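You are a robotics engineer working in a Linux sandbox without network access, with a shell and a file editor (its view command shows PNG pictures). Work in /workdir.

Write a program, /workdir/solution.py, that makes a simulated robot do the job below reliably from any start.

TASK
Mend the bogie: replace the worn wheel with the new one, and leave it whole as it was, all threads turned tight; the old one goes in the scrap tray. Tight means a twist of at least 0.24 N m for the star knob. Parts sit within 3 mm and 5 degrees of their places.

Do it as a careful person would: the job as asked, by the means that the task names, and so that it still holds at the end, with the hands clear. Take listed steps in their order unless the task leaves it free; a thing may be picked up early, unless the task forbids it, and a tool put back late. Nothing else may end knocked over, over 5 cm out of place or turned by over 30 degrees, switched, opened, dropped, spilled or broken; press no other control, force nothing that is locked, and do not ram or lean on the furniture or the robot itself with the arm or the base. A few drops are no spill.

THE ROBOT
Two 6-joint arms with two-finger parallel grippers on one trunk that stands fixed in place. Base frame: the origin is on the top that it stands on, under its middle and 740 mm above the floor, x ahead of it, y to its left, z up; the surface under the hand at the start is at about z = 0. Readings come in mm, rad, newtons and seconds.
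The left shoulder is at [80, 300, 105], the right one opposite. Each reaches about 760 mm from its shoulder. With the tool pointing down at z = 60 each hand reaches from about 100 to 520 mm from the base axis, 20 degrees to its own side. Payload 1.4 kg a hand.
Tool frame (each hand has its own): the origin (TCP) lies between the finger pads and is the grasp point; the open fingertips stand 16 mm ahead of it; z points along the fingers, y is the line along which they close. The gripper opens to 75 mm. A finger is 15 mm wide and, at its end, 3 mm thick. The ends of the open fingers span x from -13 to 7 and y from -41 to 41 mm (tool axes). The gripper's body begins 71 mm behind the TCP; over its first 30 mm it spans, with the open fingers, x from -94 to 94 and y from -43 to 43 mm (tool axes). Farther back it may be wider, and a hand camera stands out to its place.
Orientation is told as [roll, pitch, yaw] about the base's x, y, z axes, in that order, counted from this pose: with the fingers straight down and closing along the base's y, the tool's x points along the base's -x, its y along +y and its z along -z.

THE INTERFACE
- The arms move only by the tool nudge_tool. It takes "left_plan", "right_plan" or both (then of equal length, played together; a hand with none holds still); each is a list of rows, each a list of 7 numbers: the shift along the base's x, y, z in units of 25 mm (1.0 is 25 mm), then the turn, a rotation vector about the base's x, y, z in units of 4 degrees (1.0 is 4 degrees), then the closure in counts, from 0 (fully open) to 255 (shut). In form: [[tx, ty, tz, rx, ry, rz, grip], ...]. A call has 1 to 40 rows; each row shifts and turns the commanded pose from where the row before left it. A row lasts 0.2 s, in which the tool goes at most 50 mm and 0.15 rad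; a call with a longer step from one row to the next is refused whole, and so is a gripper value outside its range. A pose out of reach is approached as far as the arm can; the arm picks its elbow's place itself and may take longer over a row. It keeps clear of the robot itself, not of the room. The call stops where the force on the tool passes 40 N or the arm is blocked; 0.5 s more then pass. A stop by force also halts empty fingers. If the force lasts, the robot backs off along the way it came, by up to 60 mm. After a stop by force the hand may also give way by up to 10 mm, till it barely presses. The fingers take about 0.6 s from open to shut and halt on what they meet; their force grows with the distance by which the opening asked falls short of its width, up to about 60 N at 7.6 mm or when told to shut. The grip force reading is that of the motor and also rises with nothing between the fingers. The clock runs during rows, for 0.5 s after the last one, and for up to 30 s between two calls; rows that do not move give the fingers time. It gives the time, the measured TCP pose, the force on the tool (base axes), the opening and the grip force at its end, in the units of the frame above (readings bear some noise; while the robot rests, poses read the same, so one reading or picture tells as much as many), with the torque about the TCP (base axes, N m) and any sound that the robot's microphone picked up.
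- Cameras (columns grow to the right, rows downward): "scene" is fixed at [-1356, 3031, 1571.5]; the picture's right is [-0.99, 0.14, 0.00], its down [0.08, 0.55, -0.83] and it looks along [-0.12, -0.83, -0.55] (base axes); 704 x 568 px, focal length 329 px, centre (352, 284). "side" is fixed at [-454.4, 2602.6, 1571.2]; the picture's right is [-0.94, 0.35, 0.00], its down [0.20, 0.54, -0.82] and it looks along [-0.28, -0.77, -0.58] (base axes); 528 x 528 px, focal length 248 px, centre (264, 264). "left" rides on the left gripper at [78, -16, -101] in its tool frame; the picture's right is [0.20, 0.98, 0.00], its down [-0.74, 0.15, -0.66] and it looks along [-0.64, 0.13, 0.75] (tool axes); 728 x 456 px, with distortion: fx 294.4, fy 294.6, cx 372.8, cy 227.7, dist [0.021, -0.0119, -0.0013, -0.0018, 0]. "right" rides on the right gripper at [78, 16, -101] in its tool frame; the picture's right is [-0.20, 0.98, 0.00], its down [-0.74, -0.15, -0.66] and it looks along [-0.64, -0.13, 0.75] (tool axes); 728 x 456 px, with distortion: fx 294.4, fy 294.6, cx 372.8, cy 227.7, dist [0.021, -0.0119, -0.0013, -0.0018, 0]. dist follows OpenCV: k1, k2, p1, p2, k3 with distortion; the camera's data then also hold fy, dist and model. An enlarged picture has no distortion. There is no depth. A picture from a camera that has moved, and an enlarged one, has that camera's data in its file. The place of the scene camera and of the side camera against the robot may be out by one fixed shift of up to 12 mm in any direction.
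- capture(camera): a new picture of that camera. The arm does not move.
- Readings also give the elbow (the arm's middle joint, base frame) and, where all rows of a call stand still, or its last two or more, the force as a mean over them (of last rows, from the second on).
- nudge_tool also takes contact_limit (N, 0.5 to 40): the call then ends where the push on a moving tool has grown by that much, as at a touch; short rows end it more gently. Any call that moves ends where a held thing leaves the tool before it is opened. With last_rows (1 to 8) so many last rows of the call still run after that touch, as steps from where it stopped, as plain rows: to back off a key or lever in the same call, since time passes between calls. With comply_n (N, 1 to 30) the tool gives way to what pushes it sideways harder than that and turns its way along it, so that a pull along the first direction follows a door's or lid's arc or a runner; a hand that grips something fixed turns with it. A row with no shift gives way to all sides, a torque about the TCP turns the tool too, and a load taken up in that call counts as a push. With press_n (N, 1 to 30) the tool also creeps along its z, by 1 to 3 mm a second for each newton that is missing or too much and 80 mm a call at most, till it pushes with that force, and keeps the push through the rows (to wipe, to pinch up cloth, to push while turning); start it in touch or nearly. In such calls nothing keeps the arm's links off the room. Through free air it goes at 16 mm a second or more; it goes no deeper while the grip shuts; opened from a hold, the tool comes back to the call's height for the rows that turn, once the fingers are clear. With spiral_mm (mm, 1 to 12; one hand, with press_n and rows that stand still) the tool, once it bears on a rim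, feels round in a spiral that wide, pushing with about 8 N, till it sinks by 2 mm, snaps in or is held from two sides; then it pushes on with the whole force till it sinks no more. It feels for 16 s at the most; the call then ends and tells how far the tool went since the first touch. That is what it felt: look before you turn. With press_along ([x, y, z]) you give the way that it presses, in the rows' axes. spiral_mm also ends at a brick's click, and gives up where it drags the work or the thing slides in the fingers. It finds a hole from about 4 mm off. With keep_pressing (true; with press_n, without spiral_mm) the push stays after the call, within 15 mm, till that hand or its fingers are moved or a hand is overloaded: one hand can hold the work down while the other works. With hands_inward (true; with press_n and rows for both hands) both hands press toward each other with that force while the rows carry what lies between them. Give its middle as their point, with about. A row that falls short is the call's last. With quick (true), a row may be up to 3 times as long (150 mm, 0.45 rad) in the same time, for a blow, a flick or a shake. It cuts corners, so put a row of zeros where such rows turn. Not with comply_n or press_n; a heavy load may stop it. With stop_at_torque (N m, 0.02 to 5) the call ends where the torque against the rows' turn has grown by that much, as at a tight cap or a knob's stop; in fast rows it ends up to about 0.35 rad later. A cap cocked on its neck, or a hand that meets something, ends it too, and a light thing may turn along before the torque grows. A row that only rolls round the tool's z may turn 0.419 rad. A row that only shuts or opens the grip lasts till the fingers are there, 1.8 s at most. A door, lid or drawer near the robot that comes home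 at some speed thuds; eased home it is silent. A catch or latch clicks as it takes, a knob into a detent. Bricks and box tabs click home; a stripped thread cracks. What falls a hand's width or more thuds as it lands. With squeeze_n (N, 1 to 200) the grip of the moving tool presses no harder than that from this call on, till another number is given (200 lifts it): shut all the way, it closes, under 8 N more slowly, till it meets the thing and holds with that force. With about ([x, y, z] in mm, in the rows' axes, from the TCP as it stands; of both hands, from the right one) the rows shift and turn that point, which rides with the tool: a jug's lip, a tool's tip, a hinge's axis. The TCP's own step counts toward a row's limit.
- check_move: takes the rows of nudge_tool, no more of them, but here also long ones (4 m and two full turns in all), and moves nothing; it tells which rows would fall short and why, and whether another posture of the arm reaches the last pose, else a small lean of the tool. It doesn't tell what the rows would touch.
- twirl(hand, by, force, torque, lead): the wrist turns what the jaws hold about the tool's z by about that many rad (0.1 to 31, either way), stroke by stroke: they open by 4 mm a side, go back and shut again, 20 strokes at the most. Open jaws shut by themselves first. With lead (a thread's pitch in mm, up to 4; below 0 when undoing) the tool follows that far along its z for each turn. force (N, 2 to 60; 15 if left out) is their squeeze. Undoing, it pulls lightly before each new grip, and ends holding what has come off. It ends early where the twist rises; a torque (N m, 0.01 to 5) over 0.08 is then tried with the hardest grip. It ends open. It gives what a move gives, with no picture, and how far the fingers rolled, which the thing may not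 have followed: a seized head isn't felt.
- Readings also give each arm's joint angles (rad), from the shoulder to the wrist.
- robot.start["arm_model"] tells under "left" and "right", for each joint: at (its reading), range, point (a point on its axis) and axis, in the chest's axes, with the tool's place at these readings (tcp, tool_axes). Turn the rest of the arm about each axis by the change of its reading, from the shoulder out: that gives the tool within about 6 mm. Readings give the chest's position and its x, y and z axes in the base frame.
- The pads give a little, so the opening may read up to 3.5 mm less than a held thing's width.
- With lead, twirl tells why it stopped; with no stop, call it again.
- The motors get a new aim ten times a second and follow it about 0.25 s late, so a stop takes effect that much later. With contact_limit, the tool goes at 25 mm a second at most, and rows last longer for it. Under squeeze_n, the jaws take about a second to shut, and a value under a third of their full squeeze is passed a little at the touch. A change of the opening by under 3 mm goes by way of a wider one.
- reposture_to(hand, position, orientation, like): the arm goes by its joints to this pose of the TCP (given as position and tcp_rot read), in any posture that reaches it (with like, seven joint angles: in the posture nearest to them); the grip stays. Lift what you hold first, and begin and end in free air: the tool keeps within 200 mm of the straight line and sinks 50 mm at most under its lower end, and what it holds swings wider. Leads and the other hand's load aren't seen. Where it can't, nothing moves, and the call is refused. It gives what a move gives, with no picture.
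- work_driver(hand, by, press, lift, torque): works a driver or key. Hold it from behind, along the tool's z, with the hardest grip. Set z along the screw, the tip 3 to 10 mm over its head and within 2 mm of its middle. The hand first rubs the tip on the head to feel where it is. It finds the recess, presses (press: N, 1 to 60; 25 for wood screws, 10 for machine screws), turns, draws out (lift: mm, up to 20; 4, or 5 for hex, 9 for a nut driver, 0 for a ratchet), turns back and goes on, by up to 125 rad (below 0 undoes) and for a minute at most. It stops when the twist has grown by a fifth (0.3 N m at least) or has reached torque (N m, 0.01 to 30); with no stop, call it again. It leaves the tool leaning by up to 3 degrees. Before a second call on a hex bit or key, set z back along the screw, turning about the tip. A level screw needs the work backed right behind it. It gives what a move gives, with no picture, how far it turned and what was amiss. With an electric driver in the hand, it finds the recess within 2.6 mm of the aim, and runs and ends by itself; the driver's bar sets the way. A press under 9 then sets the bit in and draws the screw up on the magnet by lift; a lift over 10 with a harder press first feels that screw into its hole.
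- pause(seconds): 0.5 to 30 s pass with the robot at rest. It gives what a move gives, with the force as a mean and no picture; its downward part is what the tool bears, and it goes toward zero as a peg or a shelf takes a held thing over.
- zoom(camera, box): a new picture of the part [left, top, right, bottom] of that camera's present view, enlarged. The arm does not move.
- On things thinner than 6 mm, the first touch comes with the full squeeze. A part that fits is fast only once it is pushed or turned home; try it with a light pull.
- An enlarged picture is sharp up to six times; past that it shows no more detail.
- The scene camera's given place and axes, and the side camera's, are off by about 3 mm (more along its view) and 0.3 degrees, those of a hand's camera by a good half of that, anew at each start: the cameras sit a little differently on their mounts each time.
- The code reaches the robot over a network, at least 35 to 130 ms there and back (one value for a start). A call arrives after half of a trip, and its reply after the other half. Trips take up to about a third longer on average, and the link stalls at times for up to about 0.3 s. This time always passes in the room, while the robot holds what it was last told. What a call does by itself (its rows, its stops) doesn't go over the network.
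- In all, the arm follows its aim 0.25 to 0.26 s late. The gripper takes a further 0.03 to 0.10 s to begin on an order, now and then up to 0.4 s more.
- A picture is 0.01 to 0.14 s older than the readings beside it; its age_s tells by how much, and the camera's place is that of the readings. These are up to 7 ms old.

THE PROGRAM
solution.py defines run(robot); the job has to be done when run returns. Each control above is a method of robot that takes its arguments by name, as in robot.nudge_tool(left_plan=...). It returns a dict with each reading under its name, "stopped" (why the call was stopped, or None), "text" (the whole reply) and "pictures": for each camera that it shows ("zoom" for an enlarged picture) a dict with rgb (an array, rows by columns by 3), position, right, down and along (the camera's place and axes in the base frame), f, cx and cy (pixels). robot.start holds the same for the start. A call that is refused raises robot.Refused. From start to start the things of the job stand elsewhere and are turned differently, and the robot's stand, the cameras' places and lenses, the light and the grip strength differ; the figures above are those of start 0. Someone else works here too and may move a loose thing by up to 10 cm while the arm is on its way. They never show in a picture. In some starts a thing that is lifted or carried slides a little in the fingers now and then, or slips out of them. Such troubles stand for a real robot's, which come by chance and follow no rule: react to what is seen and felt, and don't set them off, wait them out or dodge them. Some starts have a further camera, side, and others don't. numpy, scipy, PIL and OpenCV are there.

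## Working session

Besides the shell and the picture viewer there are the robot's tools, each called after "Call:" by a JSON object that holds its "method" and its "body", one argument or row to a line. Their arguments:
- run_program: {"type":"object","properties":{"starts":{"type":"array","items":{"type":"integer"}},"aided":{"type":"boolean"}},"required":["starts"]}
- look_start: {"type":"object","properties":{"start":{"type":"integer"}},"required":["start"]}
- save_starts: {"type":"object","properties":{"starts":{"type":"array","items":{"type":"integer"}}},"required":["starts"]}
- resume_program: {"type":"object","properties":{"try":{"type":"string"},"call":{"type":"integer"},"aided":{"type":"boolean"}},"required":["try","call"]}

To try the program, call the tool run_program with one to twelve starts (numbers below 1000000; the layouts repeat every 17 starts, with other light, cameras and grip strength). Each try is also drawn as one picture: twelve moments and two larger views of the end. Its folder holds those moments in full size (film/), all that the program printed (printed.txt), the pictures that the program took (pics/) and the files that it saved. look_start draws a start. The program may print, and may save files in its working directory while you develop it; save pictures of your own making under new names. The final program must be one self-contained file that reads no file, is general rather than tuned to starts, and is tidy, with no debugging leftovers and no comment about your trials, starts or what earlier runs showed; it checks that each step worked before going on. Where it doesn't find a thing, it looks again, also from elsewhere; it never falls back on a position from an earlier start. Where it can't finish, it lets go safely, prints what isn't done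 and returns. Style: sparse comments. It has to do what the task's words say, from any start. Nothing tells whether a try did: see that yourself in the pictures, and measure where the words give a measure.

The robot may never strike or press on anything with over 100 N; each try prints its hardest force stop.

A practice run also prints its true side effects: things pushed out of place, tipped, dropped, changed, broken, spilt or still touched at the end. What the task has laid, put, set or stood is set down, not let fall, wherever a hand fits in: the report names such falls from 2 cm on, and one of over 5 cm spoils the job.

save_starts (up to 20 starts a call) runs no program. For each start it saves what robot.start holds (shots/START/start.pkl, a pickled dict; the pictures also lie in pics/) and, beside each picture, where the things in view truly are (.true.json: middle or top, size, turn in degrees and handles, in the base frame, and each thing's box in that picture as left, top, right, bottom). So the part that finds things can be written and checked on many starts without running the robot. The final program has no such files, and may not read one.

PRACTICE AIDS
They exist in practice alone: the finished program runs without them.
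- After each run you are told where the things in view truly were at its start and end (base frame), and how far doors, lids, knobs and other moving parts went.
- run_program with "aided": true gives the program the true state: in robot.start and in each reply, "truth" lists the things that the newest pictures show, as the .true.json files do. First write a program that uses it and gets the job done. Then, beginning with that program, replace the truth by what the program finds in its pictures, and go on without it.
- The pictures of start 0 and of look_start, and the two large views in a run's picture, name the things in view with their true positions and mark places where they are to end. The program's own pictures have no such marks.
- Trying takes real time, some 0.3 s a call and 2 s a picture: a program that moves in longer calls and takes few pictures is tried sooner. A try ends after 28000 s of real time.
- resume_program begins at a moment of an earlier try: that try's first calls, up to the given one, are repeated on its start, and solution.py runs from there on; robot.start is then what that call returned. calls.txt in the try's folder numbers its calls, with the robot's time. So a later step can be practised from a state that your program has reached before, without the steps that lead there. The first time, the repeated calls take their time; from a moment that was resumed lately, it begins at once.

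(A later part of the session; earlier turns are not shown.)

```bash
cd /workdir && cat src/c_shapes.py src/d_arm.py
```

```text
# ---------------------------------------------------------------- the things of the job
# Each has its origin under its middle. The bogie's x runs through the studs, its y toward the back wall.

STUD_X, STUD_TOP = 48.0, 76.5
WHEEL_SEAT, GUARD_SEAT, KNOB_SEAT = 25.0, 52.0, 62.0


def frame_shape():
    solids = [box(GREY, (-95.7, 95.7), (-22, 50), (0, 18), 1.5), box(GREY, (-96, 96), (44, 50), (10, 45.8), 1.5),
              box(YELLOW, (-60, 60), (-22.2, -21), (2.5, 15))]
    for s in (-1, 1):
        solids += [box(BLACK, sorted((s * 83.5, s * 125.2)), (4.6, 25.9), (18, 26.4), 1.5),
                   box(BLACK, sorted((s * 115, s * 125.2)), (4.6, 25.9), (0, 20), 1.5),
                   disc(GREY, 8.8, 26.8, 27.4, s * 104.4, 15.2),
                   disc(GREY, 6, 18, GUARD_SEAT, s * STUD_X), disc(GREY, 3.8, 50, STUD_TOP, s * STUD_X)]
    return solids


def wheel_shape(colour):
    return [disc(colour, 26, 2.3, 23.7), disc(GREY, 16.7, 0, 26), disc(BLACK, 14.2, 25.4, 26.05),
            disc(GREY, 9.5, 25.5, 26.1)]


def guard_shape():
    return [box(YELLOW, (-70, 70), (-13, 13), (0, 10)), box(YELLOW, (-15.9, 15.9), (-6.9, 6.9), (6, 26), 1.5),
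            disc(MAT, 4.6, 9.5, 10.05, -STUD_X), disc(MAT, 4.6, 9.5, 10.05, STUD_X)]


def knob_shape():
    radius = 15.58 - 1.25 * np.cos(np.arange(72) * np.pi / 6)
    low, high = circle(radius, 5.6, 72), circle(radius, 17, 72)
    return [Solid(BLACK, np.vstack([low, high]), [loop(low), loop(high)], 1.0)]


def tray_shape():
    whole, walls = (-65, 65), ((-65, -61.5), (61.5, 65))
    return ([box(RED, whole, whole, (0, 4), 1.5)] + [box(RED, wall, (-62, 62), (0, 35), 1.5) for wall in walls]
            + [box(RED, (-62, 62), wall, (0, 35), 1.5) for wall in walls])


def robot_shape():
    """The trunk's post and the feet of both arms."""
    return [disc(GREY, 55, 0, 250), disc(BLACK, 50, 0, 150, 60, 300), disc(BLACK, 50, 0, 150, 60, -300)]


def hand_shape(width):
    """The fingers at this opening, and the gripper's body, in the tool frame."""
    sections = [(15.7, 5.8, -6.1, 2.8), (-12.0, 6.35, -27.7, 7.4), (-50.0, 6.8, -60.0, 22.8), (-75.0, 8.0, -90.0, 36.0)]
    solids = [Solid(BLACK, box(BLACK, (-94, 12), (-70, 70), (-150, -58)).corners, [np.zeros((0, 7))])]
    for s in (-1, 1):
        rings = [np.array([(front, 0, z), (front, s * thick, z), (back, s * 2.8, z), (back, 0, z)])
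                 + (0, s * width / 2, 0) for z, front, back, thick in sections]
        for a, b, sides in zip(rings, rings[1:], ((0, 1, 3), (0, 1), ())):
            edges = [np.zeros((0, 7))] + [line(a[i], b[i], 0, 1.0) for i in sides]
            if a is rings[0]:
                edges += [line(a[i], a[i - 1], 0, 0.5) for i in (0, 1)]
            solids.append(Solid(BLACK, np.vstack([a, b]), edges))
    return solids


def likeness(view, body, others):
    """The share of the body that is in sight, and how well it and its surroundings have the right colours."""
    corners = view.project(body.corners())
    low, high = corners.min(0), corners.max(0)
    if np.any(high - low > 5 * view.size):
        return 0.0, 0.0, 0.0
    ticks = np.linspace(-0.1, 1.1, 36)
    pixels = low + (high - low) * np.dstack(np.meshgrid(ticks, ticks)).reshape(-1, 2)
    eye, rays = view.camera[:3, 3], view.rays(pixels)
    whole = cast([body], eye, rays)[3] == 0
    _, colour, _, owner = cast([body] + list(others), eye, rays)
    chance = view.chance(pixels, colour)
    own, around = view.shows(pixels) & (owner == 0), view.shows(pixels) & (owner != 0)
    if not own.any():
        return 0.0, 0.0, 0.0
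    return own.sum() / whole.sum(), chance[own].mean(), chance[around].mean() if around.any() else 1.0


def patches(view, colour, hidden_by=()):
    """The pixels of each patch of a colour that no known body accounts for, largest first."""
    mask = (view.classes[..., colour] > 0.5).astype(np.uint8)
    for body in hidden_by:
        for solid in body.solids:
            corners = apply(body.pose, solid.corners)
            if solid.colour == colour and apply(inv(view.camera), corners)[:, 2].min() > 1:
                hull = cv2.convexHull(np.clip(view.project(corners), -2e4, 2e4).astype(np.int32))
                cv2.fillConvexPoly(mask, hull, 0)
                cv2.polylines(mask, [hull], True, 0, 5)
    mask = cv2.morphologyEx(mask, cv2.MORPH_OPEN, np.ones((3, 3), np.uint8))
    count, labels, stats, _ = cv2.connectedComponentsWithStats(mask)
    order = sorted(range(1, count), key=lambda i: -stats[i, cv2.CC_STAT_AREA])
    return [np.argwhere(labels == i)[:, ::-1] for i in order[:14] if stats[i, cv2.CC_STAT_AREA] > 40]


def footprints(view, colour, height, lengths, hidden_by):
    """Middle and direction of each patch that, taken to lie at this height, has a length in the given range."""
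    for pixels in patches(view, colour, hidden_by):
        points = view.at_height(pixels, height)[:, :2].astype(np.float32)
        middle, sides, angle = cv2.minAreaRect(points)
        if lengths[0] < max(sides) < lengths[1] and norm(middle - view.camera[:2, 3]) < 850:
            yield np.array(middle), np.radians(angle) + (np.pi / 2 if sides[1] > sides[0] else 0)


def best_fit(view, guesses, others, spread, reaches):
    """The guess that fits the picture best once it is tracked, and its score."""
    best, best_score = None, 0.0
    for body in guesses:
        if likeness(view, body, others)[2] < 0.25:
            continue
        share = track(view, body, others, spread, reaches)
        seen, colours, mat = likeness(view, body, others)
        score = share * colours * min(1.0, seen / 0.8) * min(1.0, mat / 0.5)
        if score > best_score:
            best, best_score = body, score
    return best, best_score


def placed(solids, T):
    """The same solids, moved."""
    return [Solid(s.colour, apply(T, s.corners),
                  [np.c_[apply(T, s.edges[:, :3]), s.edges[:, 3:6] @ T[:3, :3].T, s.edges[:, 6]]], s.slack)
            for s in solids]


def bogie_shape(worn_side):
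    solids = frame_shape() + placed(guard_shape(), flat(0, 0, GUARD_SEAT))
    for s in (-1, 1):
        solids += placed(wheel_shape(BROWN if s == worn_side else ORANGE)[:2], flat(s * STUD_X, 0, WHEEL_SEAT))
        solids += placed(knob_shape(), flat(s * STUD_X, 0, KNOB_SEAT))
    return solids


def worn_side(views, place):
    return max((-1, 1), key=lambda side: sum(likeness(view, Body(bogie_shape(side), place), [view.hand])[1]
                                             for view in views))


def find_bogie(view):
    """The whole bogie in a picture, and its score."""
    shape, spread = bogie_shape(0), doubt(40, 40, 30, 0.07, 0.07, 0.3)
    guesses = [Body(shape, flat(*middle, 0, yaw + flip))
               for middle, yaw in footprints(view, YELLOW, 62, (60, 230), [view.hand]) for flip in (0, np.pi)]
    body, _ = best_fit(view, guesses, [view.hand], spread, (30, 20, 12, 6))
    guesses = [Body(bogie_shape(worn_side([view], body.pose)), body.pose)] if body else []
    return best_fit(view, guesses, [view.hand], spread, (12, 6, 4, 2.5))


def joined(bodies, origin):
    return Body([s for body in bodies for s in placed(body.solids, inv(origin) @ body.pose)], origin)


def hand_points(width):
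    """Points all over the fingers, the gripper's body and the camera."""
    points = [(x, y, z) for x, z in [(x, -71) for x in range(-94, 12, 15)] + [(40, -90), (70, -90), (96, -84), (112, -102)]
              for y in range(-42, 43, 14)]
    for z in (*np.arange(15.7, -25, -4), -37, -50, -64):
        back, thick = np.interp(z, (-64, -12, 15.7), (-94, -31, -6.5)), np.interp(z, (-50, -12, 15.7), (24, 8, 2.8))
        points += [(x, s * (width / 2 + t), z)
                   for x in np.linspace(back, 6.5, 2 + int(-back / 12)) for s in (-1, 1) for t in (0, thick)]
    return np.array(points)


def clearance(points, bodies):
    """How near the points come to the bodies."""
    gaps = [np.inf]
    for body in bodies:
        local = apply(inv(body.pose), points)
        gaps += [(local @ s.planes[:, :3].T + s.planes[:, 3]).max(1).min() for s in body.solids]
    return min(gaps)


# ---------------------------------------------------------------- the arms

JOINTS = [0, 1, 3, 4, 5, 6]
MARGINS = np.array([[0.04, 0.04, 0.5, 0.04, 0.04, 0.14], [-0.04, -0.04, -0.04, -0.07, -0.04, -0.14]])
# How far each joint trails its aim by friction and sags by weight, in rad; the second at a lever of 300 mm.
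LAG, SAG = np.array([[6.5, 20.5, 18, 17.5, 12, 14.5], [0, 2, 4, 0, 0, 0]]) / 1000
CAMERA_MOUNTS = {"left": pose((77.7, -16.0, -100.4), rot((-0.5996, -0.4882, 1.3041))),
                 "right": pose((77.7, 16.0, -100.4), rot((-0.5151, -0.6325, 1.6901)))}
WIDE_OPEN = 75.0
PADS = np.array([-2.0, 0.0, 10.0])


def row(step, closure):
    return np.r_[step[:3] / 25, np.degrees(step[3:]) / 4].round(5).tolist() + [closure]


class Arm:
    """One arm. It takes and gives true poses: its readings, corrected by what its camera has seen."""

    def __init__(self, robot, side):
        self.robot, self.side = robot, side
        model = {key: np.array(value) for key, value in robot.start["arm_model"][side].items()}
        chest = pose(robot.start["chest position"], np.array(robot.start["chest axes"]).T)
        self.rest, self.limits = model["at"][JOINTS], model["range"][JOINTS].T + MARGINS
        self.points = apply(chest, model["point"][JOINTS])
        self.axes = unit(model["axis"][JOINTS] @ chest[:3, :3].T)
        self.home = chest @ pose(model["tcp"], rot(unrot(model["tool_axes"].T)))
        self.mount, self.opening = CAMERA_MOUNTS[side], WIDE_OPEN
        self.calibrated, self.held, self.hold = False, None, np.eye(4)
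        # A Kalman filter's state: the joints' offsets, their backlash, and the shift of the shoulder.
        self.flaws = np.zeros(15)
        self.doubt = doubt(0.05, 0.02, 0.02, 0.05, 0.03, 0.05, *[0.003] * 6, 20, 20, 8)
        self.residue, self.heading = np.zeros(6), np.zeros(6)
        self.note(robot.start)
        # The commanded pose isn't read, and jumps at a stop: it is averaged from where the last moves ended.
        self.aim, self.moves_since_stop = self.q.copy(), np.full(6, np.inf)

    def forward(self, q):
        """The tool's pose at these joint angles, and its Jacobian."""
        T, axes, points = np.eye(4), np.zeros((6, 3)), np.zeros((6, 3))
        for i, R in enumerate(rot(self.axes * (q - self.rest)[:, None])):
            axes[i], points[i] = T[:3, :3] @ self.axes[i], apply(T, self.points[i])
            T = T @ pose(self.points[i] - R @ self.points[i], R)
        T = T @ self.home
        return T, np.vstack([np.cross(axes, T[:3, 3] - points).T, axes.T])

    def truly(self, q):
        T, J = self.forward(q + self.flaws[:6] + self.flaws[6:12] * self.heading)
        return shifted(T, self.flaws[12:] + self.residue[:3], self.residue[3:]), J

    @property
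    def tool(self):
        return self.truly(self.q)[0]

    def uncertainty(self):
        """How the flaws move the tool, and the covariance of its pose."""
        J = self.truly(self.q)[1]
        H = np.hstack([J, J * self.heading, np.eye(6, 3)])
        return H, H @ self.doubt @ H.T + doubt(0.9, 0.9, 0.9, 0.005, 0.005, 0.005)

    def correct(self, tool, covariance):
        """Learns from the pose at which a picture shows the tool to be."""
        self.residue = np.zeros(6)
        H, expected = self.uncertainty()
        gain = self.doubt @ H.T @ np.linalg.inv(expected)
        self.flaws = self.flaws + gain @ between(self.tool, tool)
        self.doubt = self.doubt - gain @ (expected - covariance) @ gain.T + doubt(*[3e-4] * 6, *[0] * 6, *[0.1] * 3)
        self.residue = between(self.tool, tool)

    def solve(self, target, q, model=None):
        """Joint angles for a pose, and how far they fall short of it."""
        weights = np.array([1, 1, 1, 200, 200, 200])
        for _ in range(20):
            T, J = (model or self.truly)(q)
            miss, J = between(T, target) * weights, J * weights[:, None]
            if norm(miss) < 0.05:
                break
            step = np.linalg.solve(J.T @ J + 25 * np.eye(6), J.T @ miss)
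            q = q + step * min(1, 0.5 / np.abs(step).max())
            q = q if model else np.clip(q, *self.limits)
        return q, norm(miss)

    @property
    def base(self):
        """The pose of the robot's base frame."""
        R = rot(self.axes[0] * self.flaws[0])
        return pose(self.flaws[12:] + self.points[0] - R @ self.points[0], R)

    @property
    def shoulder(self):
        return apply(self.base, self.points[0])[:2]

    def bearing(self, point):
        x, y = np.asarray(point)[:2] - self.shoulder
        return np.arctan2(y, x)

    def reach(self, point):
        return norm(np.asarray(point)[..., :2] - self.shoulder)

    def outward(self, bearing, reach, z, spin=0.0):
        return fingers_down(self.shoulder + reach * np.array([np.cos(bearing), np.sin(bearing)]), z, bearing + spin)

    def leaned(self, target, angle):
        """The pose with the fingers tipped away from the shoulder, about their pads."""
        bearing = self.bearing(target[:3, 3])
        R = rot(angle * np.array([np.sin(bearing), -np.cos(bearing), 0])) @ target[:3, :3]
        return pose(apply(target, PADS) - R @ PADS, R)

    def posture(self, target, lean=0.0):
        """Joint angles that reach a pose, leaning no more than the reach demands, or None."""
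        bearing = self.bearing(target[:3, 3])
        seed = self.rest.copy()
        seed[[0, 5]] = self.axes[0, 2] * bearing, np.clip(wrap(yaw_of(target) - bearing), -1.9, 1.9)
        best, low, high = None, 0.0, lean
        for attempt in range(9):
            angle = (low, high)[attempt] if attempt < 2 else (low + high) / 2
            q, miss = self.solve(self.leaned(target, angle), seed)
            if miss < 0.3:
                best, high, seed = q, angle, q
            else:
                low = angle
            if high - low < 0.004:
                break
        return best

    def note(self, reply):
        def read(name):
            return np.array(reply[f"{self.side}_{name}"], float)

        reading = pose(read("position"), Rotation.from_euler("xyz", read("tcp_rot")).as_matrix() @ FINGERS_DOWN)
        self.q = self.solve(reading, read("joint angles")[JOINTS], self.forward)[0]
        self.width, self.force, self.torque = float(read("width")), read("ft_force"), read("ft_torque")

    def send(self, aims, **options):
        """Plays joint aims as rows. Tells whether all of them ran."""
        rows, last = [], self.forward(self.aim)[0]
        closure = round(255 * (1 - self.opening / WIDE_OPEN))
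        for q in aims:
            T = self.forward(q)[0]
            step, last = between(last, T), T
            parts = int(max(norm(step[:3]) / 48, norm(step[3:]) / (0.44 if options.get("quick") else 0.145))) + 1
            rows += [row(step / parts, closure)] * parts
        self.aim = aims[-1].copy()
        for first in range(0, len(rows), 40):
            reply = self.robot.nudge_tool(**{f"{self.side}_plan": rows[first:first + 40]}, **options)
            self.note(reply)
            if reply["stopped"] or "out of reach" in reply["text"] or "would meet" in reply["text"]:
                self.aim, self.moves_since_stop = self.q.copy(), np.zeros(6)
                return False
        return True

    def follow(self, path, opening=None, touching=False, **options):
        """Sets the fingers, then goes through joint angles, each aim ahead by what friction and backlash take."""
        aims, lead, heading, last = [], np.zeros(6), self.heading, self.q
        if opening is not None:
            aims, self.opening = [self.aim], opening
        for q in path:
            lead = np.clip(lead + (q - last) / 0.002, -1, 1)
            heading, last = np.where(np.abs(lead) > 0.9, lead, heading), q
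            goal = q + self.flaws[6:12] * (self.heading - heading)
            lever = self.reach(apply(self.truly(q)[0], (0, 0, -130))) - 20
            aims.append(goal + (lead * LAG - SAG) * (1, lever / 300, 1, 1, 1, 1))
        before = self.q
        done = self.send(aims, **options)
        play = np.clip(self.heading + (self.q - before) / np.maximum(-self.flaws[6:12], 0.001), -1, 1)
        self.heading = heading if len(path) > 1 else play
        if self.held:
            self.held.pose = self.tool @ self.hold
        if done and path and not touching:
            moved = (np.abs(lead) > 0.9) & (np.abs(self.q - before) > 0.01)
            moved |= (np.abs(self.q - goal) > 0.025) & (self.moves_since_stop < 3)
            self.moves_since_stop += moved
            self.aim += moved * (self.q - goal) / np.clip(self.moves_since_stop, 1, 5)
        return done

    def route(self, targets, stride=35.0, swing=0.13):
        """Joint angles through poses, straight but for skirting the shoulder, in steps of stride mm or swing rad."""
        path = [self.q]
        for target in targets:
            start, goal = path[-1], self.posture(target, lean=0.4)
            if goal is None:
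                raise Failed("a place is out of the arm's reach")
            here, there = (self.truly(q)[0][:3, 3] for q in (start, goal))
            nearest = min(self.reach(here), self.reach(there), 200)
            count = int(max(norm(there - here) / stride, np.abs(goal - start).max() / swing)) + 1
            for share in np.arange(1, count) / count:
                q, point = start + share * (goal - start), here + share * (there - here)
                point[:2] = self.shoulder + max(self.reach(point), nearest) * unit(point[:2] - self.shoulder)
                straight, miss = self.solve(pose(point, self.truly(q)[0][:3, :3]), q)
                path.append(straight if miss < 10 else q)
            path.append(goal)
        return path[1:-1] + [0.25 * path[-2] + 0.75 * path[-1], path[-1]]

    def clears_robot(self, *targets):
        """Whether the way through these poses, and a margin round its end, keeps the arm off the robot itself."""
        poses = [self.forward(q)[0] for q in [self.aim] + self.route(targets, 80, 0.8)[-36:]]
        poses += [shifted(poses[-1], rot(UP * angle) @ (8, 0, -4)) for angle in np.arange(4) * np.pi / 2]
        rows = [row(between(a, b), 0) for a, b in zip(poses, poses[1:])]
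        return "would meet" not in self.robot.check_move(**{f"{self.side}_plan": rows})["text"]

    def move(self, *targets, stride=35.0, **options):
        return self.follow(self.route(targets, stride, 0.36 if options.get("quick") else 0.13), **options)

    def by_wrist(self, point, x, y, yaw):
        """The change of the wrist's joints, which stick least, that shifts a point of the tool and turns about it."""
        tool, J = self.truly(self.q)
        J = J[:, 3:]
        J[:3] += np.cross(J[3:].T, tool[:3, :3] @ point).T
        return np.r_[0, 0, 0, np.linalg.solve(J[[0, 1, 5]], (x, y, yaw))]

    def dipped(self, point, by):
        """Joint angles that lower a point of the tool by the shoulder alone, so that no other joint slips."""
        tool, J = self.truly(self.q)
        rate = J[2, 1] + np.cross(J[3:, 1], tool[:3, :3] @ point)[2]
        return self.q - np.eye(6)[1] * by / rate

    def settle(self, target):
        """Works off what friction has left of the way, and tells whether the pads are there."""
        target = self.truly(self.route([target])[-1])[0]
        for _ in range(4):
            miss, turn = apply(target, PADS) - apply(self.tool, PADS), between(self.tool, target)[3:]
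            if abs(miss[2]) > 3.5 or norm(miss[:2]) > 4 or norm(turn * (1, 1, 0.2)) > 0.035:
                self.move(target)
            elif norm(miss[:2]) > 2.5 or abs(turn[2]) > 0.04:
                self.follow([self.q + self.by_wrist(PADS, *miss[:2], turn[2])])
            else:
                return True
        return False

    def picture(self, box=None):
        if box is None:
            view = View(self.robot.capture(camera=self.side)["pictures"][self.side])
        else:
            view = View(self.robot.zoom(camera=self.side, box=box)["pictures"]["zoom"])
        return self.locate(view)

    def locate(self, view):
        view.camera, view.hand = self.tool @ self.mount, Body(hand_shape(self.width), self.tool)
        return view
```

```bash
cd /workdir && sed -n 1,340p src/e_job.py
```

```text
# ---------------------------------------------------------------- the job

NEAR_FINGERS, FINGERTIPS = [130, 0, 610, 300], [250, 130, 490, 280]
PITCH, THREAD, MOST_TURN = 1.25, 7.5, 20 * np.pi
TIGHT = 0.6  # N m as read, which leaves room for the wrist's friction over the 0.24 N m asked


class Part(Body):
    """A loose thing. The pads take it `grip` over its foot, where it has these widths along x and y."""

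    def __init__(self, name, solids, seat=None, widths=(0, 0), grip=0.0):
        super().__init__(solids, seat)
        self.name, self.seat, self.widths, self.grip = name, seat, widths, grip
        self.points = np.vstack([s.edges[::4, :3] for s in solids] + [s.corners.mean(0) * (1, 1, 0) for s in solids])
        self.size = np.ptp(self.points, axis=0)
        self.round, self.fallen, self.lean, self.free_thread = widths[0] == widths[1], False, 0.0, 0.0

    @property
    def middle(self):
        return apply(self.pose, UP * self.size / 2)

    @property
    def foot(self):
        return apply(self.pose, self.points)[:, 2].min()

    def across(self, tool):
        return self.widths[np.abs(tool[:3, 1] @ self.pose[:3, :2]).argmax()]

    def on_stud(self):
        return (self.seat is not None and norm(self.xy - self.seat[:2, 3]) < 4
                and self.pose[2, 3] < STUD_TOP - 2 and tilt_of(self.pose) < 0.2)

    def over_seat(self):
        return self.pose[2, 3] - self.seat[2, 3]

    def resting(self, xy, axes):
        """The pose on the table, turned like this, with the middle over a point."""
        return pose((*(xy[:2] - axes[:2, 2] * self.size[2] / 2), -(self.points @ axes[2]).min()), axes)

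    def attitudes(self, yaw):
        """The ways in which it may lie."""
        tips = [(0, 0, 0)]
        if self.fallen and self.round:
            tips += [rot(UP * k * np.pi / 3) @ (tilt, 0, 0) for k in range(6) for tilt in (0.6, np.pi / 2)] + [(np.pi, 0, 0)]
        elif self.fallen:
            return [rot(UP * yaw) @ rot((0, pitch, 0)) @ rot((k * np.pi / 2, 0, 0))
                    for k in range(4) for pitch in (0, 0.3, -0.3)]
        return rot(UP * yaw) @ rot(tips)

    def above(self, tool, gap):
        """The tool's pose, raised till the fingertips are this far over the part."""
        return raised(tool, self.corners()[:, 2].max() + gap - apply(tool, UP * 16)[2])


class Job:
    def __init__(self, robot):
        self.arms = [Arm(robot, "left"), Arm(robot, "right")]
        self.fixed, self.parts = [], []
        self.trunk = Body(robot_shape(), np.eye(4))
        self.cells = np.mgrid[-100:800:10, -700:700:10, 0:1].reshape(3, -1).T.astype(float)
        self.bare = np.zeros(len(self.cells), bool)

    def things(self, but=None):
        return self.fixed + [part for part in self.parts if part is not but and part.pose is not None]

    # ------------------------------------------------------------ seeing

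    def look(self, arm, box=None):
        """Takes a picture, and corrects the arm by where the bogie's frame is in it."""
        arm.residue = np.zeros(6)
        view, origin = arm.picture(box), pose(arm.tool[:3, 3])
        bogie, others = joined(self.fixed, origin), self.things()[len(self.fixed):]
        reaches = (12, 6, 4, 2.5) if arm.calibrated else (30, 20, 12, 6, 3)
        if track(view, bogie, others + [view.hand], arm.uncertainty()[1], reaches) > 0.5:
            arm.correct(origin @ inv(bogie.pose) @ arm.tool, bogie.spread)
            arm.locate(view).anchored = True
        if arm.held:
            arm.held.pose = arm.tool @ arm.hold
        if arm.calibrated or view.anchored:
            pixels, bodies = view.project(self.cells), self.things() + [view.hand, self.trunk]
            seen = view.shows(pixels)
            seen[seen] = cast(bodies, view.camera[:3, 3], view.rays(pixels[seen]))[3] < 0
            self.bare[seen] = view.chance(pixels[seen], MAT) > 0.5
        return view

    def confirm(self, arm, part, spread, box=NEAR_FINGERS):
        """Moves a part to where a new picture shows it, if that is near where it is thought to be."""
        view = self.look(arm, box)
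        turns = (0, 0.35, -0.35) if part in self.knobs and not arm.held else (0,)
        body, score = best_fit(view, [Body(part.solids, part.pose @ flat(0, 0, 0, turn)) for turn in turns],
                               self.things(part) + [view.hand], spread, (24, 12, 6, 4, 2.5))
        edge_on = abs(unit(view.camera[:3, 3] - part.pose[:3, 3]) @ part.pose[:3, 2]) < 0.55
        if score < (0.18 if edge_on else 0.35):
            return False
        part.pose = body.pose
        return True

    def landed(self, part, place, way):
        """Where a part comes to rest on the table or on another thing, coming along a way from above."""
        points, things = apply(place, part.points), self.things(part)
        shifts = [way * (z - points[:, 2].min()) / way[2] for z in range(80, -1, -4)]
        free = [clearance(points + shift, things) > -2 for shift in shifts[1:]]
        return shifted(place, shifts[(free + [False]).index(False)])

    def find(self, view, part, near=None):
        """Looks for a part all over a picture, or near a point in it."""
        others, places, last_yaw = self.things(part) + [view.hand, self.trunk], [], 0.0
        if part.pose is not None and part.seat is not None:
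            last_yaw = yaw_of(part.pose)
            places = [part.pose, flat(*part.seat[:3, 3] + UP * THREAD * (part in self.knobs), last_yaw)]
        height, lengths = 0.6 * part.size[2], (0.5 * part.size[0], 2.4 * part.size[0])
        for middle, yaw in footprints(view, part.solids[0].colour, height, lengths, others):
            if near is None or norm(middle - near[:2]) < 60 + near[2]:
                for axes in part.attitudes(last_yaw + wrap(yaw - last_yaw, np.pi)):
                    place = part.resting(middle, axes)
                    higher = self.landed(part, place, np.r_[middle, height] - view.camera[:3, 3])
                    places += [place, higher] if higher[2, 3] > place[2, 3] + 6 else [place]
        spread = doubt(12, 12, 12, 0.2, 0.2, 0.3) if part.fallen else doubt(20, 20, 6, 0.02, 0.02, 0.4)
        body, score = best_fit(view, [Body(part.solids, place) for place in places], others, spread, (20, 12, 6, 4, 2.5))
        if score > 0.45:
            part.pose = body.pose
        return score > 0.45

    def examine(self, arm, part):
        """Tells whether a look from close by shows how a fallen part lies."""
        bearing = arm.bearing(part.middle)
        for spin in (0, 1.2, -1.2):
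            target = part.above(arm.outward(bearing, np.clip(arm.reach(part.middle) + 25, 150, 450), 0, spin), 50)
            target = raised(target, self.headroom(arm, target, 0))
            if arm.clears_robot(*self.way(arm, target)):
                self.travel(arm, target)
                if self.find(self.look(arm), part, part.middle):
                    part.fallen = False
                    return True
        return False

    def lookouts(self, arm):
        """Poses near the shoulder from which the hand's camera sees the table."""
        bearings = np.array([-0.2, -1.0, -1.6, 0.6]) * np.sign(arm.shoulder[1])
        return ([arm.leaned(arm.outward(b, 194, 230), 0.4) for b in bearings]
                + [arm.outward(b, 160, 150) for b in bearings[[3, 0, 1, 2]]])

    def over_bogie(self, arm):
        middle = self.fixed[0].xy
        reach = min(arm.reach(middle) - 10, 340)
        return [arm.outward(arm.bearing(middle) - 0.12 * spin, reach, 130, spin) for spin in (0, 1.2, -1.2)]

    def retire(self, arm):
        self.travel(arm, arm.outward(0.5 * np.sign(arm.shoulder[1]), 170, 145))

    def ready(self, arm):
        """Gets the other arm out of the way, and calibrates this one if it is new to the work."""
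        for other in self.arms:
            if other is not arm and other.calibrated and abs(other.tool[1, 3]) < abs(other.shoulder[1]):
                self.retire(other)
        if not arm.calibrated:
            self.unfold(arm)
            self.calibrate(arm)

    def calibrate(self, arm):
        """Learns an arm's flaws from three close views of the bogie, and gives these."""
        views = []
        for target in self.over_bogie(arm):
            self.travel(arm, target)
            views.append(self.look(arm))
        arm.calibrated = True
        if not any(view.anchored for view in views):
            raise Failed(f"the {arm.side} hand doesn't see the bogie")
        return views

    def unfold(self, arm):
        """Draws the hand in from its start, and learns from the fingertips how its camera sits."""
        arm.move(arm.outward(0, 180, 155))
        for bearing in (0.6, -1.2, 0):
            arm.move(arm.outward(bearing * np.sign(arm.shoulder[1]), 170, 155))
            view = arm.picture(FINGERTIPS)
            if track(view, view.hand, [], doubt(1.6, 1.6, 1.6, 0.003, 0.003, 0.003), (24, 16, 8, 4, 2.5)) > 0.55:
                arm.mount = inv(view.hand.pose) @ view.camera
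                return

    def find_bogie(self):
        arm = self.arm
        self.unfold(arm)
        for target in self.lookouts(arm):
            arm.move(target)
            body, score = find_bogie(arm.picture())
            if score > 0.45:
                break
        else:
            raise Lost("the bogie isn't to be found")
        # The readings err mostly by a turn about the TCP, so the bogie is levelled about that point.
        level = shifted(arm.tool, (0, 0, 0), np.cross(body.pose[:3, 2], UP)) @ inv(arm.tool) @ body.pose
        B = flat(*level[:2, 3], 0, yaw_of(level))
        arm.correct(B @ inv(body.pose) @ arm.tool, doubt(4, 4, 4, 0.015, 0.015, 0.015))
        self.fixed = [Body(body.solids, B)]
        side = worn_side(self.calibrate(arm), B)
        self.fixed = [Body(frame_shape(), B), Body(wheel_shape(ORANGE), B @ flat(-side * STUD_X, 0, WHEEL_SEAT))]
        axle = B @ flat(side * STUD_X, 0, WHEEL_SEAT)
        self.worn = Part("worn wheel", wheel_shape(BROWN), axle, (52, 52), 16)
        self.new = Part("new wheel", wheel_shape(ORANGE), axle, (52, 52), 16)
        self.guard = Part("guard", guard_shape(), B @ flat(0, 0, GUARD_SEAT), (32, 14), 21)
        self.knobs = [Part(name, knob_shape(), B @ flat(s * STUD_X, 0, KNOB_SEAT), (34, 34), 12)
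                      for name, s in (("right knob", 1), ("left knob", -1))]
        self.tray = Part("scrap tray", tray_shape())
        self.new.pose = None
        self.parts = [self.worn, self.new, self.guard, self.tray] + self.knobs
        # The leaflet stands behind the bogie, so an arm that would come from there stays at rest.
        self.arms = [one for one in self.arms if one is arm or apply(inv(B), np.r_[one.shoulder, 0])[1] < 200]
        self.trunk.pose = arm.base

    def search(self, *parts):
        """Looks for parts from where the hand is, then from all round, with each hand, and at last lying anyhow."""
        missing = list(parts)
        for arm in self.arms + [self.arm]:
            self.ready(arm)
            for target in [None] + self.over_bogie(arm)[:1] + self.lookouts(arm) + self.over_bogie(arm)[1:]:
                if target is not None:
                    self.travel(arm, target)
                view = self.look(arm)
                missing = [part for part in missing
                           if not self.find(view, part) or part.fallen and not self.examine(arm, part)]
                if not missing:
                    return self.ready(self.arm)
            for part in missing:
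                part.fallen = part is not self.tray
        raise Lost(f"the {missing[0].name} isn't to be found")

    def check_hold(self, arm):
        if abs(arm.width - arm.held.across(arm.tool)) > 6:
            part, arm.held = arm.held, None
            part.pose, part.fallen = self.landed(part, part.pose, -UP), True
            raise Failed(f"the {part.name} isn't in the fingers")

    def inspect_hold(self, arm):
        """Measures how the part lies in the fingers, and tells whether it is seen there."""
        self.check_hold(arm)
        seen = self.confirm(arm, arm.held, doubt(4, 4, 4, 0.08, 0.08, 0.2))
        arm.hold = inv(arm.tool) @ arm.held.pose
        return seen

    # ------------------------------------------------------------ moving things

    def headroom(self, arm, tool, floor):
        """How much higher than at this pose the hand and its load pass over all things."""
        points, things, rise = apply(tool, hand_points(arm.width)), self.things(arm.held), 0
        if arm.held:
            points = np.vstack([points, apply(tool @ arm.hold, arm.held.points)])
        while points[:, 2].min() + rise < floor or clearance(points + UP * rise, things) < (11 if arm.held else 17):
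            rise += 3
        return rise

    def way(self, arm, target):
        """Poses that lead to a target over all things between. A load stays as low as it can."""
        poses = [arm.tool] + [arm.truly(q)[0] for q in arm.route([target], 20, 0.3)]
        floor = (33 if arm.held else 105) * (norm(between(arm.tool, target) * (1, 1, 0, 0, 0, 80)) > 40)
        heights, rises = np.array([(T[2, 3], self.headroom(arm, T, floor)) for T in poses]).T
        needed = maximum_filter1d((heights + rises) * (rises > 0), 3)
        needed = np.minimum(np.maximum.accumulate(needed), np.maximum.accumulate(needed[::-1])[::-1])
        poses = list(map(raised, poses, np.maximum(needed - heights, 0)))
        return poses[:1] + poses + poses[-1:] + [target]

    def travel(self, arm, target):
        arrived = arm.move(*self.way(arm, target), quick=arm.held is None)
        if arm.held:
            self.check_hold(arm)
        if not arrived:
            raise Failed("the arm was stopped on its way")

    def easiest(self, arm, choices, part):
        """Of (cost, pose) choices for the tool, the cheapest that is in reach and keeps the hand and the arm clear."""
        hand, things, rated = hand_points(part.widths[0] + 14), self.things(part) + [self.trunk], []
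        lowest = -4 if arm.held else 2 + part.foot * (part.foot < 8)
        for cost, target in choices:
            points = apply(target, hand)
            gap = clearance(points, things) if points[:, 2].min() > lowest else 0
            if gap > 0:
                rated.append((cost + 8 * max(0, 14 - gap), target))
        for _, target in sorted(rated, key=lambda choice: choice[0]):
            if arm.posture(target, lean=0.04) is not None:
                if arm.clears_robot(*self.way(arm, raised(target, 25)), target):
                    return target
        raise Failed(f"the {arm.side} hand can't get to where the {part.name} is or has to go")

    def grasp(self, arm, part, least_lean=0.0):
        """The best pose from which an arm can take a part; one that lies over is taken slantwise."""
        axes, point, bearing = part.pose[:3, :3], apply(part.pose, UP * part.grip), arm.bearing(part.middle)
        tip = unit(np.cross(UP, axes[:, 2])) * tilt_of(part.pose)
        if part.round:
            first = bearing if norm(tip) < 0.15 else np.arctan2(tip[1], tip[0])
            yaws = [(0, first + k * np.pi / 10) for k in range(20)]
        else:
            # Best by its block's ends, from the side that lets it go back the same way round.
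            facing = yaw_of(part.seat) - self.arm.bearing(part.seat[:3, 3])
            yaws = [(400 * abs(np.cos(turn)) + 80 * abs(wrap(facing + turn)), yaw_of(rot(-tip) @ axes) + turn)
                    for turn in np.arange(4) * np.pi / 2]
        if norm(tip) < 0.15:
            tip, slants, leans = np.zeros(3), [0], least_lean + np.arange(4) / 10
        else:
            slants, leans = np.arange(-2.56, 2.57, 0.08), [0]
        choices, hands = [], {width: hand_points(width + 14) for width in part.widths}
        for (cost, yaw), slant, lean in product(yaws, slants, leans):
            R = rot(tip) @ rot(UP * yaw) @ FINGERS_DOWN @ rot((0, slant, 0))
            T = arm.leaned(pose(point - R @ (PADS + 2 * UP * (abs(slant) > 0.5)), R), lean)
            if R[2, 2] < -0.65 and clearance(apply(T, hands[part.across(T)]), [part]) > 1:
                spin = abs(wrap(yaw_of(T) - bearing))
                choices.append((cost + spin * (10 + 200 * lean) + 300 * (lean + abs(slant) + abs(R[2, 1]) / 3), T))
        return self.easiest(arm, choices, part)

    def lean_for(self, arm, part, place):
        """How far the fingers must lean to bring a part to a place."""
        for lean in np.arange(0, 1, 0.1):
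            spins = (0, 1.6) if lean == 0 else (0,)
            poses = [fingers_down(place[:2], place[2] + part.grip + PADS[2], arm.bearing(place) + spin) for spin in spins]
            if any(arm.posture(arm.leaned(T, lean)) is not None for T in poses):
                return lean
        raise Failed(f"the place for the {part.name} is out of reach")

    def approach(self, part):
        """Brings the better placed hand just over a part. Gives that hand, unless the part has been moved."""
        arms, before = self.arms, part.pose
        if part.on_stud():
            arms = arms[:1]
        elif self.arm.reach(part.xy) > max(400, arms[-1].reach(part.xy)):
            arms = arms[::-1]
        for arm in arms:
            self.ready(arm)
            try:
                grasp = self.grasp(arm, part)
                break
            except Failed:
                if arm is arms[-1]:
                    raise
        self.travel(arm, part.above(grasp, 22))
        if not self.confirm(arm, part, doubt(8, 8, 7, 0.03, 0.03, 0.3)):
            return self.search(part)
        return arm if norm(between(before, part.pose)[:3]) < 15 else None

    def reach_down(self, arm, part, grasp, *way, **options):
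```

```bash
cd /workdir && sed -n 340,680p src/e_job.py
```

```text
    def reach_down(self, arm, part, grasp, *way, **options):
        """Brings the fingers down on both sides of a part, as wide open as the room allows."""
        across = part.across(grasp)
        room = clearance(apply(grasp, hand_points(across + 14)), self.things(part))
        opening = min(across + np.clip(room + 7, 13, 22), WIDE_OPEN)
        arm.move(*way, raised(grasp, 10), grasp, opening=opening, **options)
        for _ in range(3):
            if norm(between(grasp, arm.tool) * (1, 1, 1, 30, 30, 30)) < 7.5 and arm.settle(grasp):
                return
            arm.move(part.above(arm.tool, 9), part.above(grasp, 9))
            arm.settle(part.above(grasp, 9))
            arm.move(grasp, stride=5)
        raise Failed(f"the fingers don't get round the {part.name}")

    def pick(self, arm, part, lean=0.0):
        grasp = self.grasp(arm, part, lean)
        self.reach_down(arm, part, grasp, *self.way(arm, part.above(grasp, 18))[1:-1])
        arm.follow([arm.q], opening=0, touching=True)
        self.lift(arm, part)

    def lift(self, arm, part):
        """Lifts what the fingers have shut on clear of the table or its stud; lets go of what doesn't come."""
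        arm.held, arm.hold = part, inv(arm.tool) @ part.pose
        self.check_hold(arm)
        rise = max(self.headroom(arm, arm.tool, 14), (STUD_TOP + 12 - part.pose[2, 3]) * part.on_stud())
        target = raised(arm.tool, rise)
        arm.move(target, stride=8, touching=True)
        if target[2, 3] - arm.tool[2, 3] > 9:
            arm.held = None
            raise Failed(f"the {part.name} doesn't come free")
        self.inspect_hold(arm)

    def release(self, arm):
        """Opens, rises, and tells whether the part is seen to have stayed."""
        part, arm.held = arm.held, None
        arm.move(raised(arm.tool, max(30, STUD_TOP + 28 - arm.tool[2, 3] if part.on_stud() else 0)),
                 stride=15, opening=part.across(arm.tool) + 14)
        return self.confirm(arm, part, doubt(4, 4, 3, 0.03, 0.03, 0.2))

    def set_down(self, arm, target):
        part, place = arm.held, target @ arm.hold
        self.travel(arm, raised(target, 14))
        self.inspect_hold(arm)
        target = shifted(target, place[:3, 3] - (target @ arm.hold)[:3, 3])
        arm.move(raised(target, -3), stride=5, touching=True)
        if arm.tool[2, 3] - target[2, 3] > 11:
            self.bare[norm(self.cells - place[:3, 3]) < 40] = False
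            raise Failed(f"the {part.name} doesn't come down")
        if not self.release(arm) or tilt_of(part.pose) > 0.15:
            part.fallen = True
            if not self.examine(arm, part):
                self.search(part)

    def stances(self, arm):
        """The held part's attitudes, as nearly upright as the table lets the hand bring it, with their costs."""
        upright = rot(UP * yaw_of(arm.held.pose))
        tool = pose(axes=upright @ arm.hold[:3, :3].T @ FINGERS_DOWN)
        tips = {max(0.0, tilt_of(tool) - limit) for limit in (0.65, 0.8)}
        return [(300 * tip, rot(tip * unit(np.cross(tool[:3, 2], UP))) @ upright) for tip in tips]

    def free_spot(self, arm):
        """A pose that sets the held part on bare mat, with room around it and well within the working arm's reach."""
        part, choices, stances = arm.held, [], self.stances(arm)
        things = self.things(part) + [self.trunk]
        spots = self.cells[self.bare & (apply(inv(self.fixed[0].pose), self.cells)[:, 1] < 0)]
        costs = 0.8 * norm(spots[:, :2] - part.xy) + np.maximum(0, 200 - norm(spots))
        for one in {arm, self.arm}:
            costs += 2.5 * np.abs(one.reach(spots) - np.clip(one.reach(spots), 200 if part.round else 250, 340))
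        for i in np.argsort(costs):
            covered = self.cells[~self.bare & (norm(self.cells - spots[i]) < 100)]
            for (cost, axes), turn in product(stances, np.arange(12) * np.pi / 6):
                place = part.resting(spots[i], rot(UP * turn) @ axes)
                target = place @ inv(arm.hold)
                spin = abs(wrap(yaw_of(target) - arm.bearing(spots[i])))
                if spin < 2 and not np.all(np.abs(apply(inv(place), covered)) < part.size / 2 + 10, axis=1).any():
                    room = clearance(apply(place, part.points), things)
                    if room > 25:
                        choices.append((costs[i] + cost + 15 * spin + 4 * max(0, 40 - room), target))
            if len(choices) > 800:
                break
        return self.easiest(arm, choices, part)

    # ------------------------------------------------------------ the knobs' threads

    def on_knob(self, knob, spin, lift=0.0):
        xy = knob.seat[:2, 3]
        upright = fingers_down(xy, knob.pose[2, 3] + knob.grip + lift, self.arm.bearing(xy)) @ pose(-PADS)
        return flat(*xy, 0, spin) @ flat(*-xy) @ self.arm.leaned(upright, knob.lean)

    def spin(self, knob):
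        return wrap(yaw_of(self.arm.tool) - self.arm.bearing(knob.xy))

    def stroke(self, knob, sense):
        """Picks the lean at which the hand can swing round a knob, and gives the ends of that swing.

        It begins where the fingers come down clear of the guard's grip block."""
        spins, block = sense * np.linspace(-2.3, 2.3, 93), Body(self.guard.solids[1:2], self.guard.seat)
        hand = hand_points(knob.widths[0] + 13)
        for knob.lean in np.arange(0, 0.4, 0.04):
            reached = np.array([self.arm.posture(self.on_knob(knob, spin, 25)) is not None for spin in spins])
            if reached[np.abs(spins) < 1.2].all():
                spins = spins[reached]
                gaps = [clearance(apply(self.on_knob(knob, spin, -knob.over_seat()), hand), [block]) for spin in spins]
                return spins[np.argmax(0.7 * np.minimum(gaps, 4.5) - sense * spins)], spins[-1]
        raise Failed(f"the {knob.name} is out of reach")

    def regrip(self, knob, spin):
        """Opens, swings back over the knob and comes down on it again."""
        way = [self.on_knob(knob, s, 20) for s in (self.spin(knob), spin, spin, spin)]
        self.reach_down(self.arm, knob, self.on_knob(knob, spin), *way, quick=True)

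    def turn(self, knob, spin, lean_on=0.0, pull=0.0, **options):
        """Shuts on the knob and turns it along its thread, aiming lean_on mm too low, and pull mm up at the end."""
        arm, start = self.arm, self.spin(knob)
        spins = np.linspace(start, spin, int(abs(spin - start) / 0.33) + 2)[1:]
        way = [self.on_knob(knob, s, (s - start) * PITCH / (2 * np.pi) - lean_on) for s in spins]
        done = arm.move(*way, raised(way[-1], pull), opening=0 if arm.opening else None, touching=True, **options)
        if abs(arm.width - knob.widths[0]) > 6:
            raise Failed(f"the fingers have lost the {knob.name}")
        turned = self.spin(knob) - start
        rise = turned * PITCH / (2 * np.pi)
        knob.pose = knob.pose @ flat(0, 0, np.clip(rise, -knob.over_seat(), THREAD - knob.over_seat()), turned)
        knob.free_thread += rise
        return done

    def gauge(self, knob):
        """Measures from above how high a knob stands on its stud."""
        self.travel(self.arm, self.on_knob(knob, np.clip(self.spin(knob), -1.2, 1.2), 29))
        if not self.confirm(self.arm, knob, doubt(1, 1, 4, 0.02, 0.02, 0.5)):
            raise Failed(f"the {knob.name} isn't seen on its stud")
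        knob.pose = flat(*knob.seat[:2, 3], max(knob.pose[2, 3], KNOB_SEAT), yaw_of(knob.pose))

    def unscrew(self, knob):
        first, last = self.stroke(knob, 1)
        self.gauge(knob)
        for _ in np.arange(0, MOST_TURN, last - first):
            self.regrip(knob, first)
            before = self.arm.tool[2, 3]
            self.turn(knob, last, pull=11, quick=True)
            rise = self.arm.tool[2, 3] - before
            if rise > 5.5:
                knob.pose = raised(knob.pose, rise - 1)
                return self.lift(self.arm, knob)
        raise Failed(f"the {knob.name} doesn't come off")

    def tighten(self, knob):
        """Runs a knob down, fast only where its thread is known to be free, then twists it tight in small steps."""
        arm = self.arm
        self.fit(knob)
        first, last = self.stroke(knob, -1)
        self.gauge(knob)
        for _ in np.arange(0, MOST_TURN, first - last):
            self.regrip(knob, first)
            self.turn(knob, last, lean_on=1.5, quick=bool(knob.free_thread > 1.2), stop_at_torque=0.25)
            while arm.torque[2] < TIGHT and self.spin(knob) > last + 0.2:
                here, ahead = (arm.route([self.on_knob(knob, self.spin(knob) - by)])[-1] for by in (0, 0.1))
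                if not arm.send([arm.aim + ahead - here]):
                    raise Failed(f"the hand was stopped on the {knob.name}")
            if arm.torque[2] >= TIGHT:
                arm.move(raised(arm.tool, 29), opening=knob.widths[0] + 14)
                self.gauge(knob)
                if knob.over_seat() > 2:
                    raise Failed(f"the {knob.name} binds before it is home")
                return
        raise Failed(f"the {knob.name} doesn't come tight")

    # ------------------------------------------------------------ the steps

    def take(self, part, lean=0.0):
        """Gets a part squarely into the working hand, first bringing it over or standing it up if need be."""
        if part in self.knobs and part.on_stud():
            return self.unscrew(part)
        for _ in range(9):
            arm = self.approach(part)
            if arm:
                self.pick(arm, part, lean * (arm is self.arm))
                slant = tilt_of(FINGERS_DOWN @ arm.hold[:3, :3])
                if arm is self.arm and -0.15 < slant - lean < 0.25 and part.across(arm.tool) == part.widths[0]:
                    return
                self.set_down(arm, self.free_spot(arm))
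        raise Failed(f"the {part.name} can't be taken squarely")

    def lay_aside(self, part):
        if part.pose[2, 3] > 10 or clearance(apply(part.pose, part.points), self.fixed) < 5:
            self.take(part)
            self.set_down(self.arm, self.free_spot(self.arm))

    def in_tray(self, part):
        x, y, z = apply(inv(self.tray.pose), part.middle)
        return max(abs(x), abs(y)) < 50 and z < 35

    def scrap(self, part):
        arm, tray = self.arm, self.tray
        if self.in_tray(part):
            return
        self.take(part, self.lean_for(arm, part, np.r_[tray.xy + 20 * unit(arm.shoulder - tray.xy), 10]))
        for _ in range(4):
            swing, before = arm.bearing(tray.xy) - yaw_of(arm.tool), tray.pose
            target = self.easiest(arm, [(np.hypot(x, y) + 15 * abs(spin),
                                         flat(*apply(tray.pose, (x, y, 4)), yaw_of(part.pose) + swing + spin) @ inv(arm.hold))
                                        for x in (-26, -13, 0, 13, 26) for y in (-26, -13, 0, 13, 26)
                                        for spin in np.linspace(-1.6, 1.6, 9)], part)
            self.travel(arm, raised(target, 45))
            if not self.confirm(arm, tray, doubt(12, 12, 6, 0.02, 0.02, 0.1), None):
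                self.search(tray)
            elif norm(between(before, tray.pose)[:3]) < 5:
                self.set_down(arm, target)
                break
        if arm.held or not self.in_tray(part):
            raise Failed(f"the {part.name} isn't in the tray")

    def line_up(self, part, rim, tolerance):
        """Trims the hand till a picture shows that a dip of the shoulder will bring the part to this pose."""
        arm, seen = self.arm, False
        for _ in range(25):
            point = arm.hold[:3, 3]
            height = part.pose[2, 3] - rim[2, 3]
            miss = between(arm.truly(arm.dipped(point, height))[0] @ arm.hold, rim)[[0, 1, 5]] * (1, 1, not part.round)
            size = max(norm(miss[:2]), abs(miss[2]) * 70)
            if size > 4 or not 1 < height < 8.5:
                arm.move(raised(rim, 4.5) @ inv(arm.hold))
            elif size > tolerance + 0.15 * seen:
                arm.follow([arm.q + arm.by_wrist(point, *miss)])
            elif seen:
                return
            else:
                self.inspect_hold(arm)
            seen = size <= tolerance and 1 < height < 8.5

    def ease_over(self, part, rim, tolerance):
        """Gets the held part's hole past the end of a stud or axle, trying again a little aside where it sits up."""
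        arm = self.arm
        arm.move(raised(rim, 4.5) @ inv(arm.hold), stride=6)
        if not self.inspect_hold(arm):
            raise Failed(f"the {part.name} isn't seen in the fingers")
        for k in range(10):
            aside = 0.45 * np.sqrt(k) * np.array([np.cos(2.4 * k), np.sin(2.4 * k)])
            self.line_up(part, rim @ flat(*aside, 0, 0.005 * np.sin(1.3 * k)), tolerance)
            hover = arm.q
            arm.follow([arm.dipped(arm.hold[:3, 3], part.pose[2, 3] - rim[2, 3] + 7.5)], touching=True)
            self.check_hold(arm)
            if part.pose[2, 3] < rim[2, 3] - 3:
                return
            arm.follow([hover])
        raise Failed(f"the {part.name} doesn't go over its stud")

    def fit(self, part):
        """Slides a part down over its stud or studs."""
        arm = self.arm
        depth = THREAD if part in self.knobs else 0.0
        if part.on_stud() and part.over_seat() < depth + 2.5:
            return
        self.take(part)
        rim = raised(part.seat, STUD_TOP - part.seat[2, 3])
        if part.round:
            start = yaw_of(part.pose) - yaw_of(rim) + arm.bearing(rim[:3, 3]) - yaw_of(arm.tool)
            turns = [(10 * abs(spin - 0.3), start + spin) for spin in np.linspace(-2, 2, 21)]
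        else:
            turns = [(0, 0), (300, np.pi)]
        choices = [(cost + 400 * lean, arm.leaned(rim @ flat(0, 0, 12, turn) @ inv(arm.hold), lean))
                   for cost, turn in turns for lean in (0, 0.05, 0.1)]
        target = self.easiest(arm, choices, part)
        rim = flat(*rim[:3, 3], yaw_of(target @ arm.hold))
        self.travel(arm, target)
        self.ease_over(part, rim, 0.9 if part is self.new else 0.4)
        if part is self.new:
            self.ease_over(part, raised(rim, GUARD_SEAT - STUD_TOP), 0.4)
        arm.move(raised(rim, part.seat[2, 3] + depth - 3 - STUD_TOP) @ inv(arm.hold), stride=5, touching=True)
        self.check_hold(arm)
        if part.over_seat() > depth + 4:
            raise Failed(f"the {part.name} doesn't go all the way down")
        part.free_thread = depth
        if not (self.release(arm) and part.on_stud() and part.over_seat() < depth + 2.5):
            raise Failed(f"the {part.name} doesn't sit in its place")

    def clear_hand(self, arm):
        """After a mishap, sets down what a hand holds, then opens and raises it."""
        if arm.held:
            self.lift(arm, arm.held)
            self.set_down(arm, self.free_spot(arm))
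        if arm.tool[2, 3] < 105 or arm.width < 25:
            arm.move(raised(arm.tool, max(0, 115 - arm.tool[2, 3])), stride=15,
                     opening=np.clip(arm.width + 14, 48, WIDE_OPEN))

    def attempt(self, step, part):
        for tries_left in range(5, -1, -1):
            try:
                if tries_left < 5:
                    for arm in self.arms:
                        self.clear_hand(arm)
                    self.search(part)
                return step(part)
            except Failed as error:
                if not tries_left or isinstance(error, Lost):
                    raise
                print(f"Trying again: {error}.")

    def steps(self):
        return ([(self.lay_aside, part, f"take off the {part.name}") for part in self.knobs + [self.guard]]
                + [(self.scrap, self.worn, "put the worn wheel in the scrap tray")]
                + [(self.fit, part, f"fit the {part.name}") for part in [self.new, self.guard] + self.knobs[::-1]]
                + [(self.tighten, knob, f"screw the {knob.name} tight") for knob in self.knobs])

    def leave(self):
        """Ends with both hands empty and away from the work."""
        for arm in self.arms:
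            for tries_left in range(2, -1, -1):
                try:
                    if arm.held and not tries_left:
                        drop = arm.held.pose[2, 3] - self.landed(arm.held, arm.held.pose, -UP)[2, 3]
                        arm.move(raised(arm.tool, -max(drop, 0)), stride=5, touching=True)
                        self.release(arm)
                    self.clear_hand(arm)
                    if arm.calibrated:
                        self.retire(arm)
                    break
                except Failed as error:
                    print(f"While clearing the {arm.side} hand: {error}.")


def run(robot):
    job, steps = Job(robot), []
    try:
        job.find_bogie()
        steps = job.steps()
        job.search(job.new, job.tray)
        while steps:
            job.attempt(*steps[0][:2])
            steps.pop(0)
        print("Done: the new wheel is in, both knobs are tight and the worn wheel is in the scrap tray.")
    except (Failed, robot.Refused) as error:
        print(f"Stopped: {error}. Not done:", "; ".join(words for _, _, words in steps) or "the whole job")
    job.leave()
```

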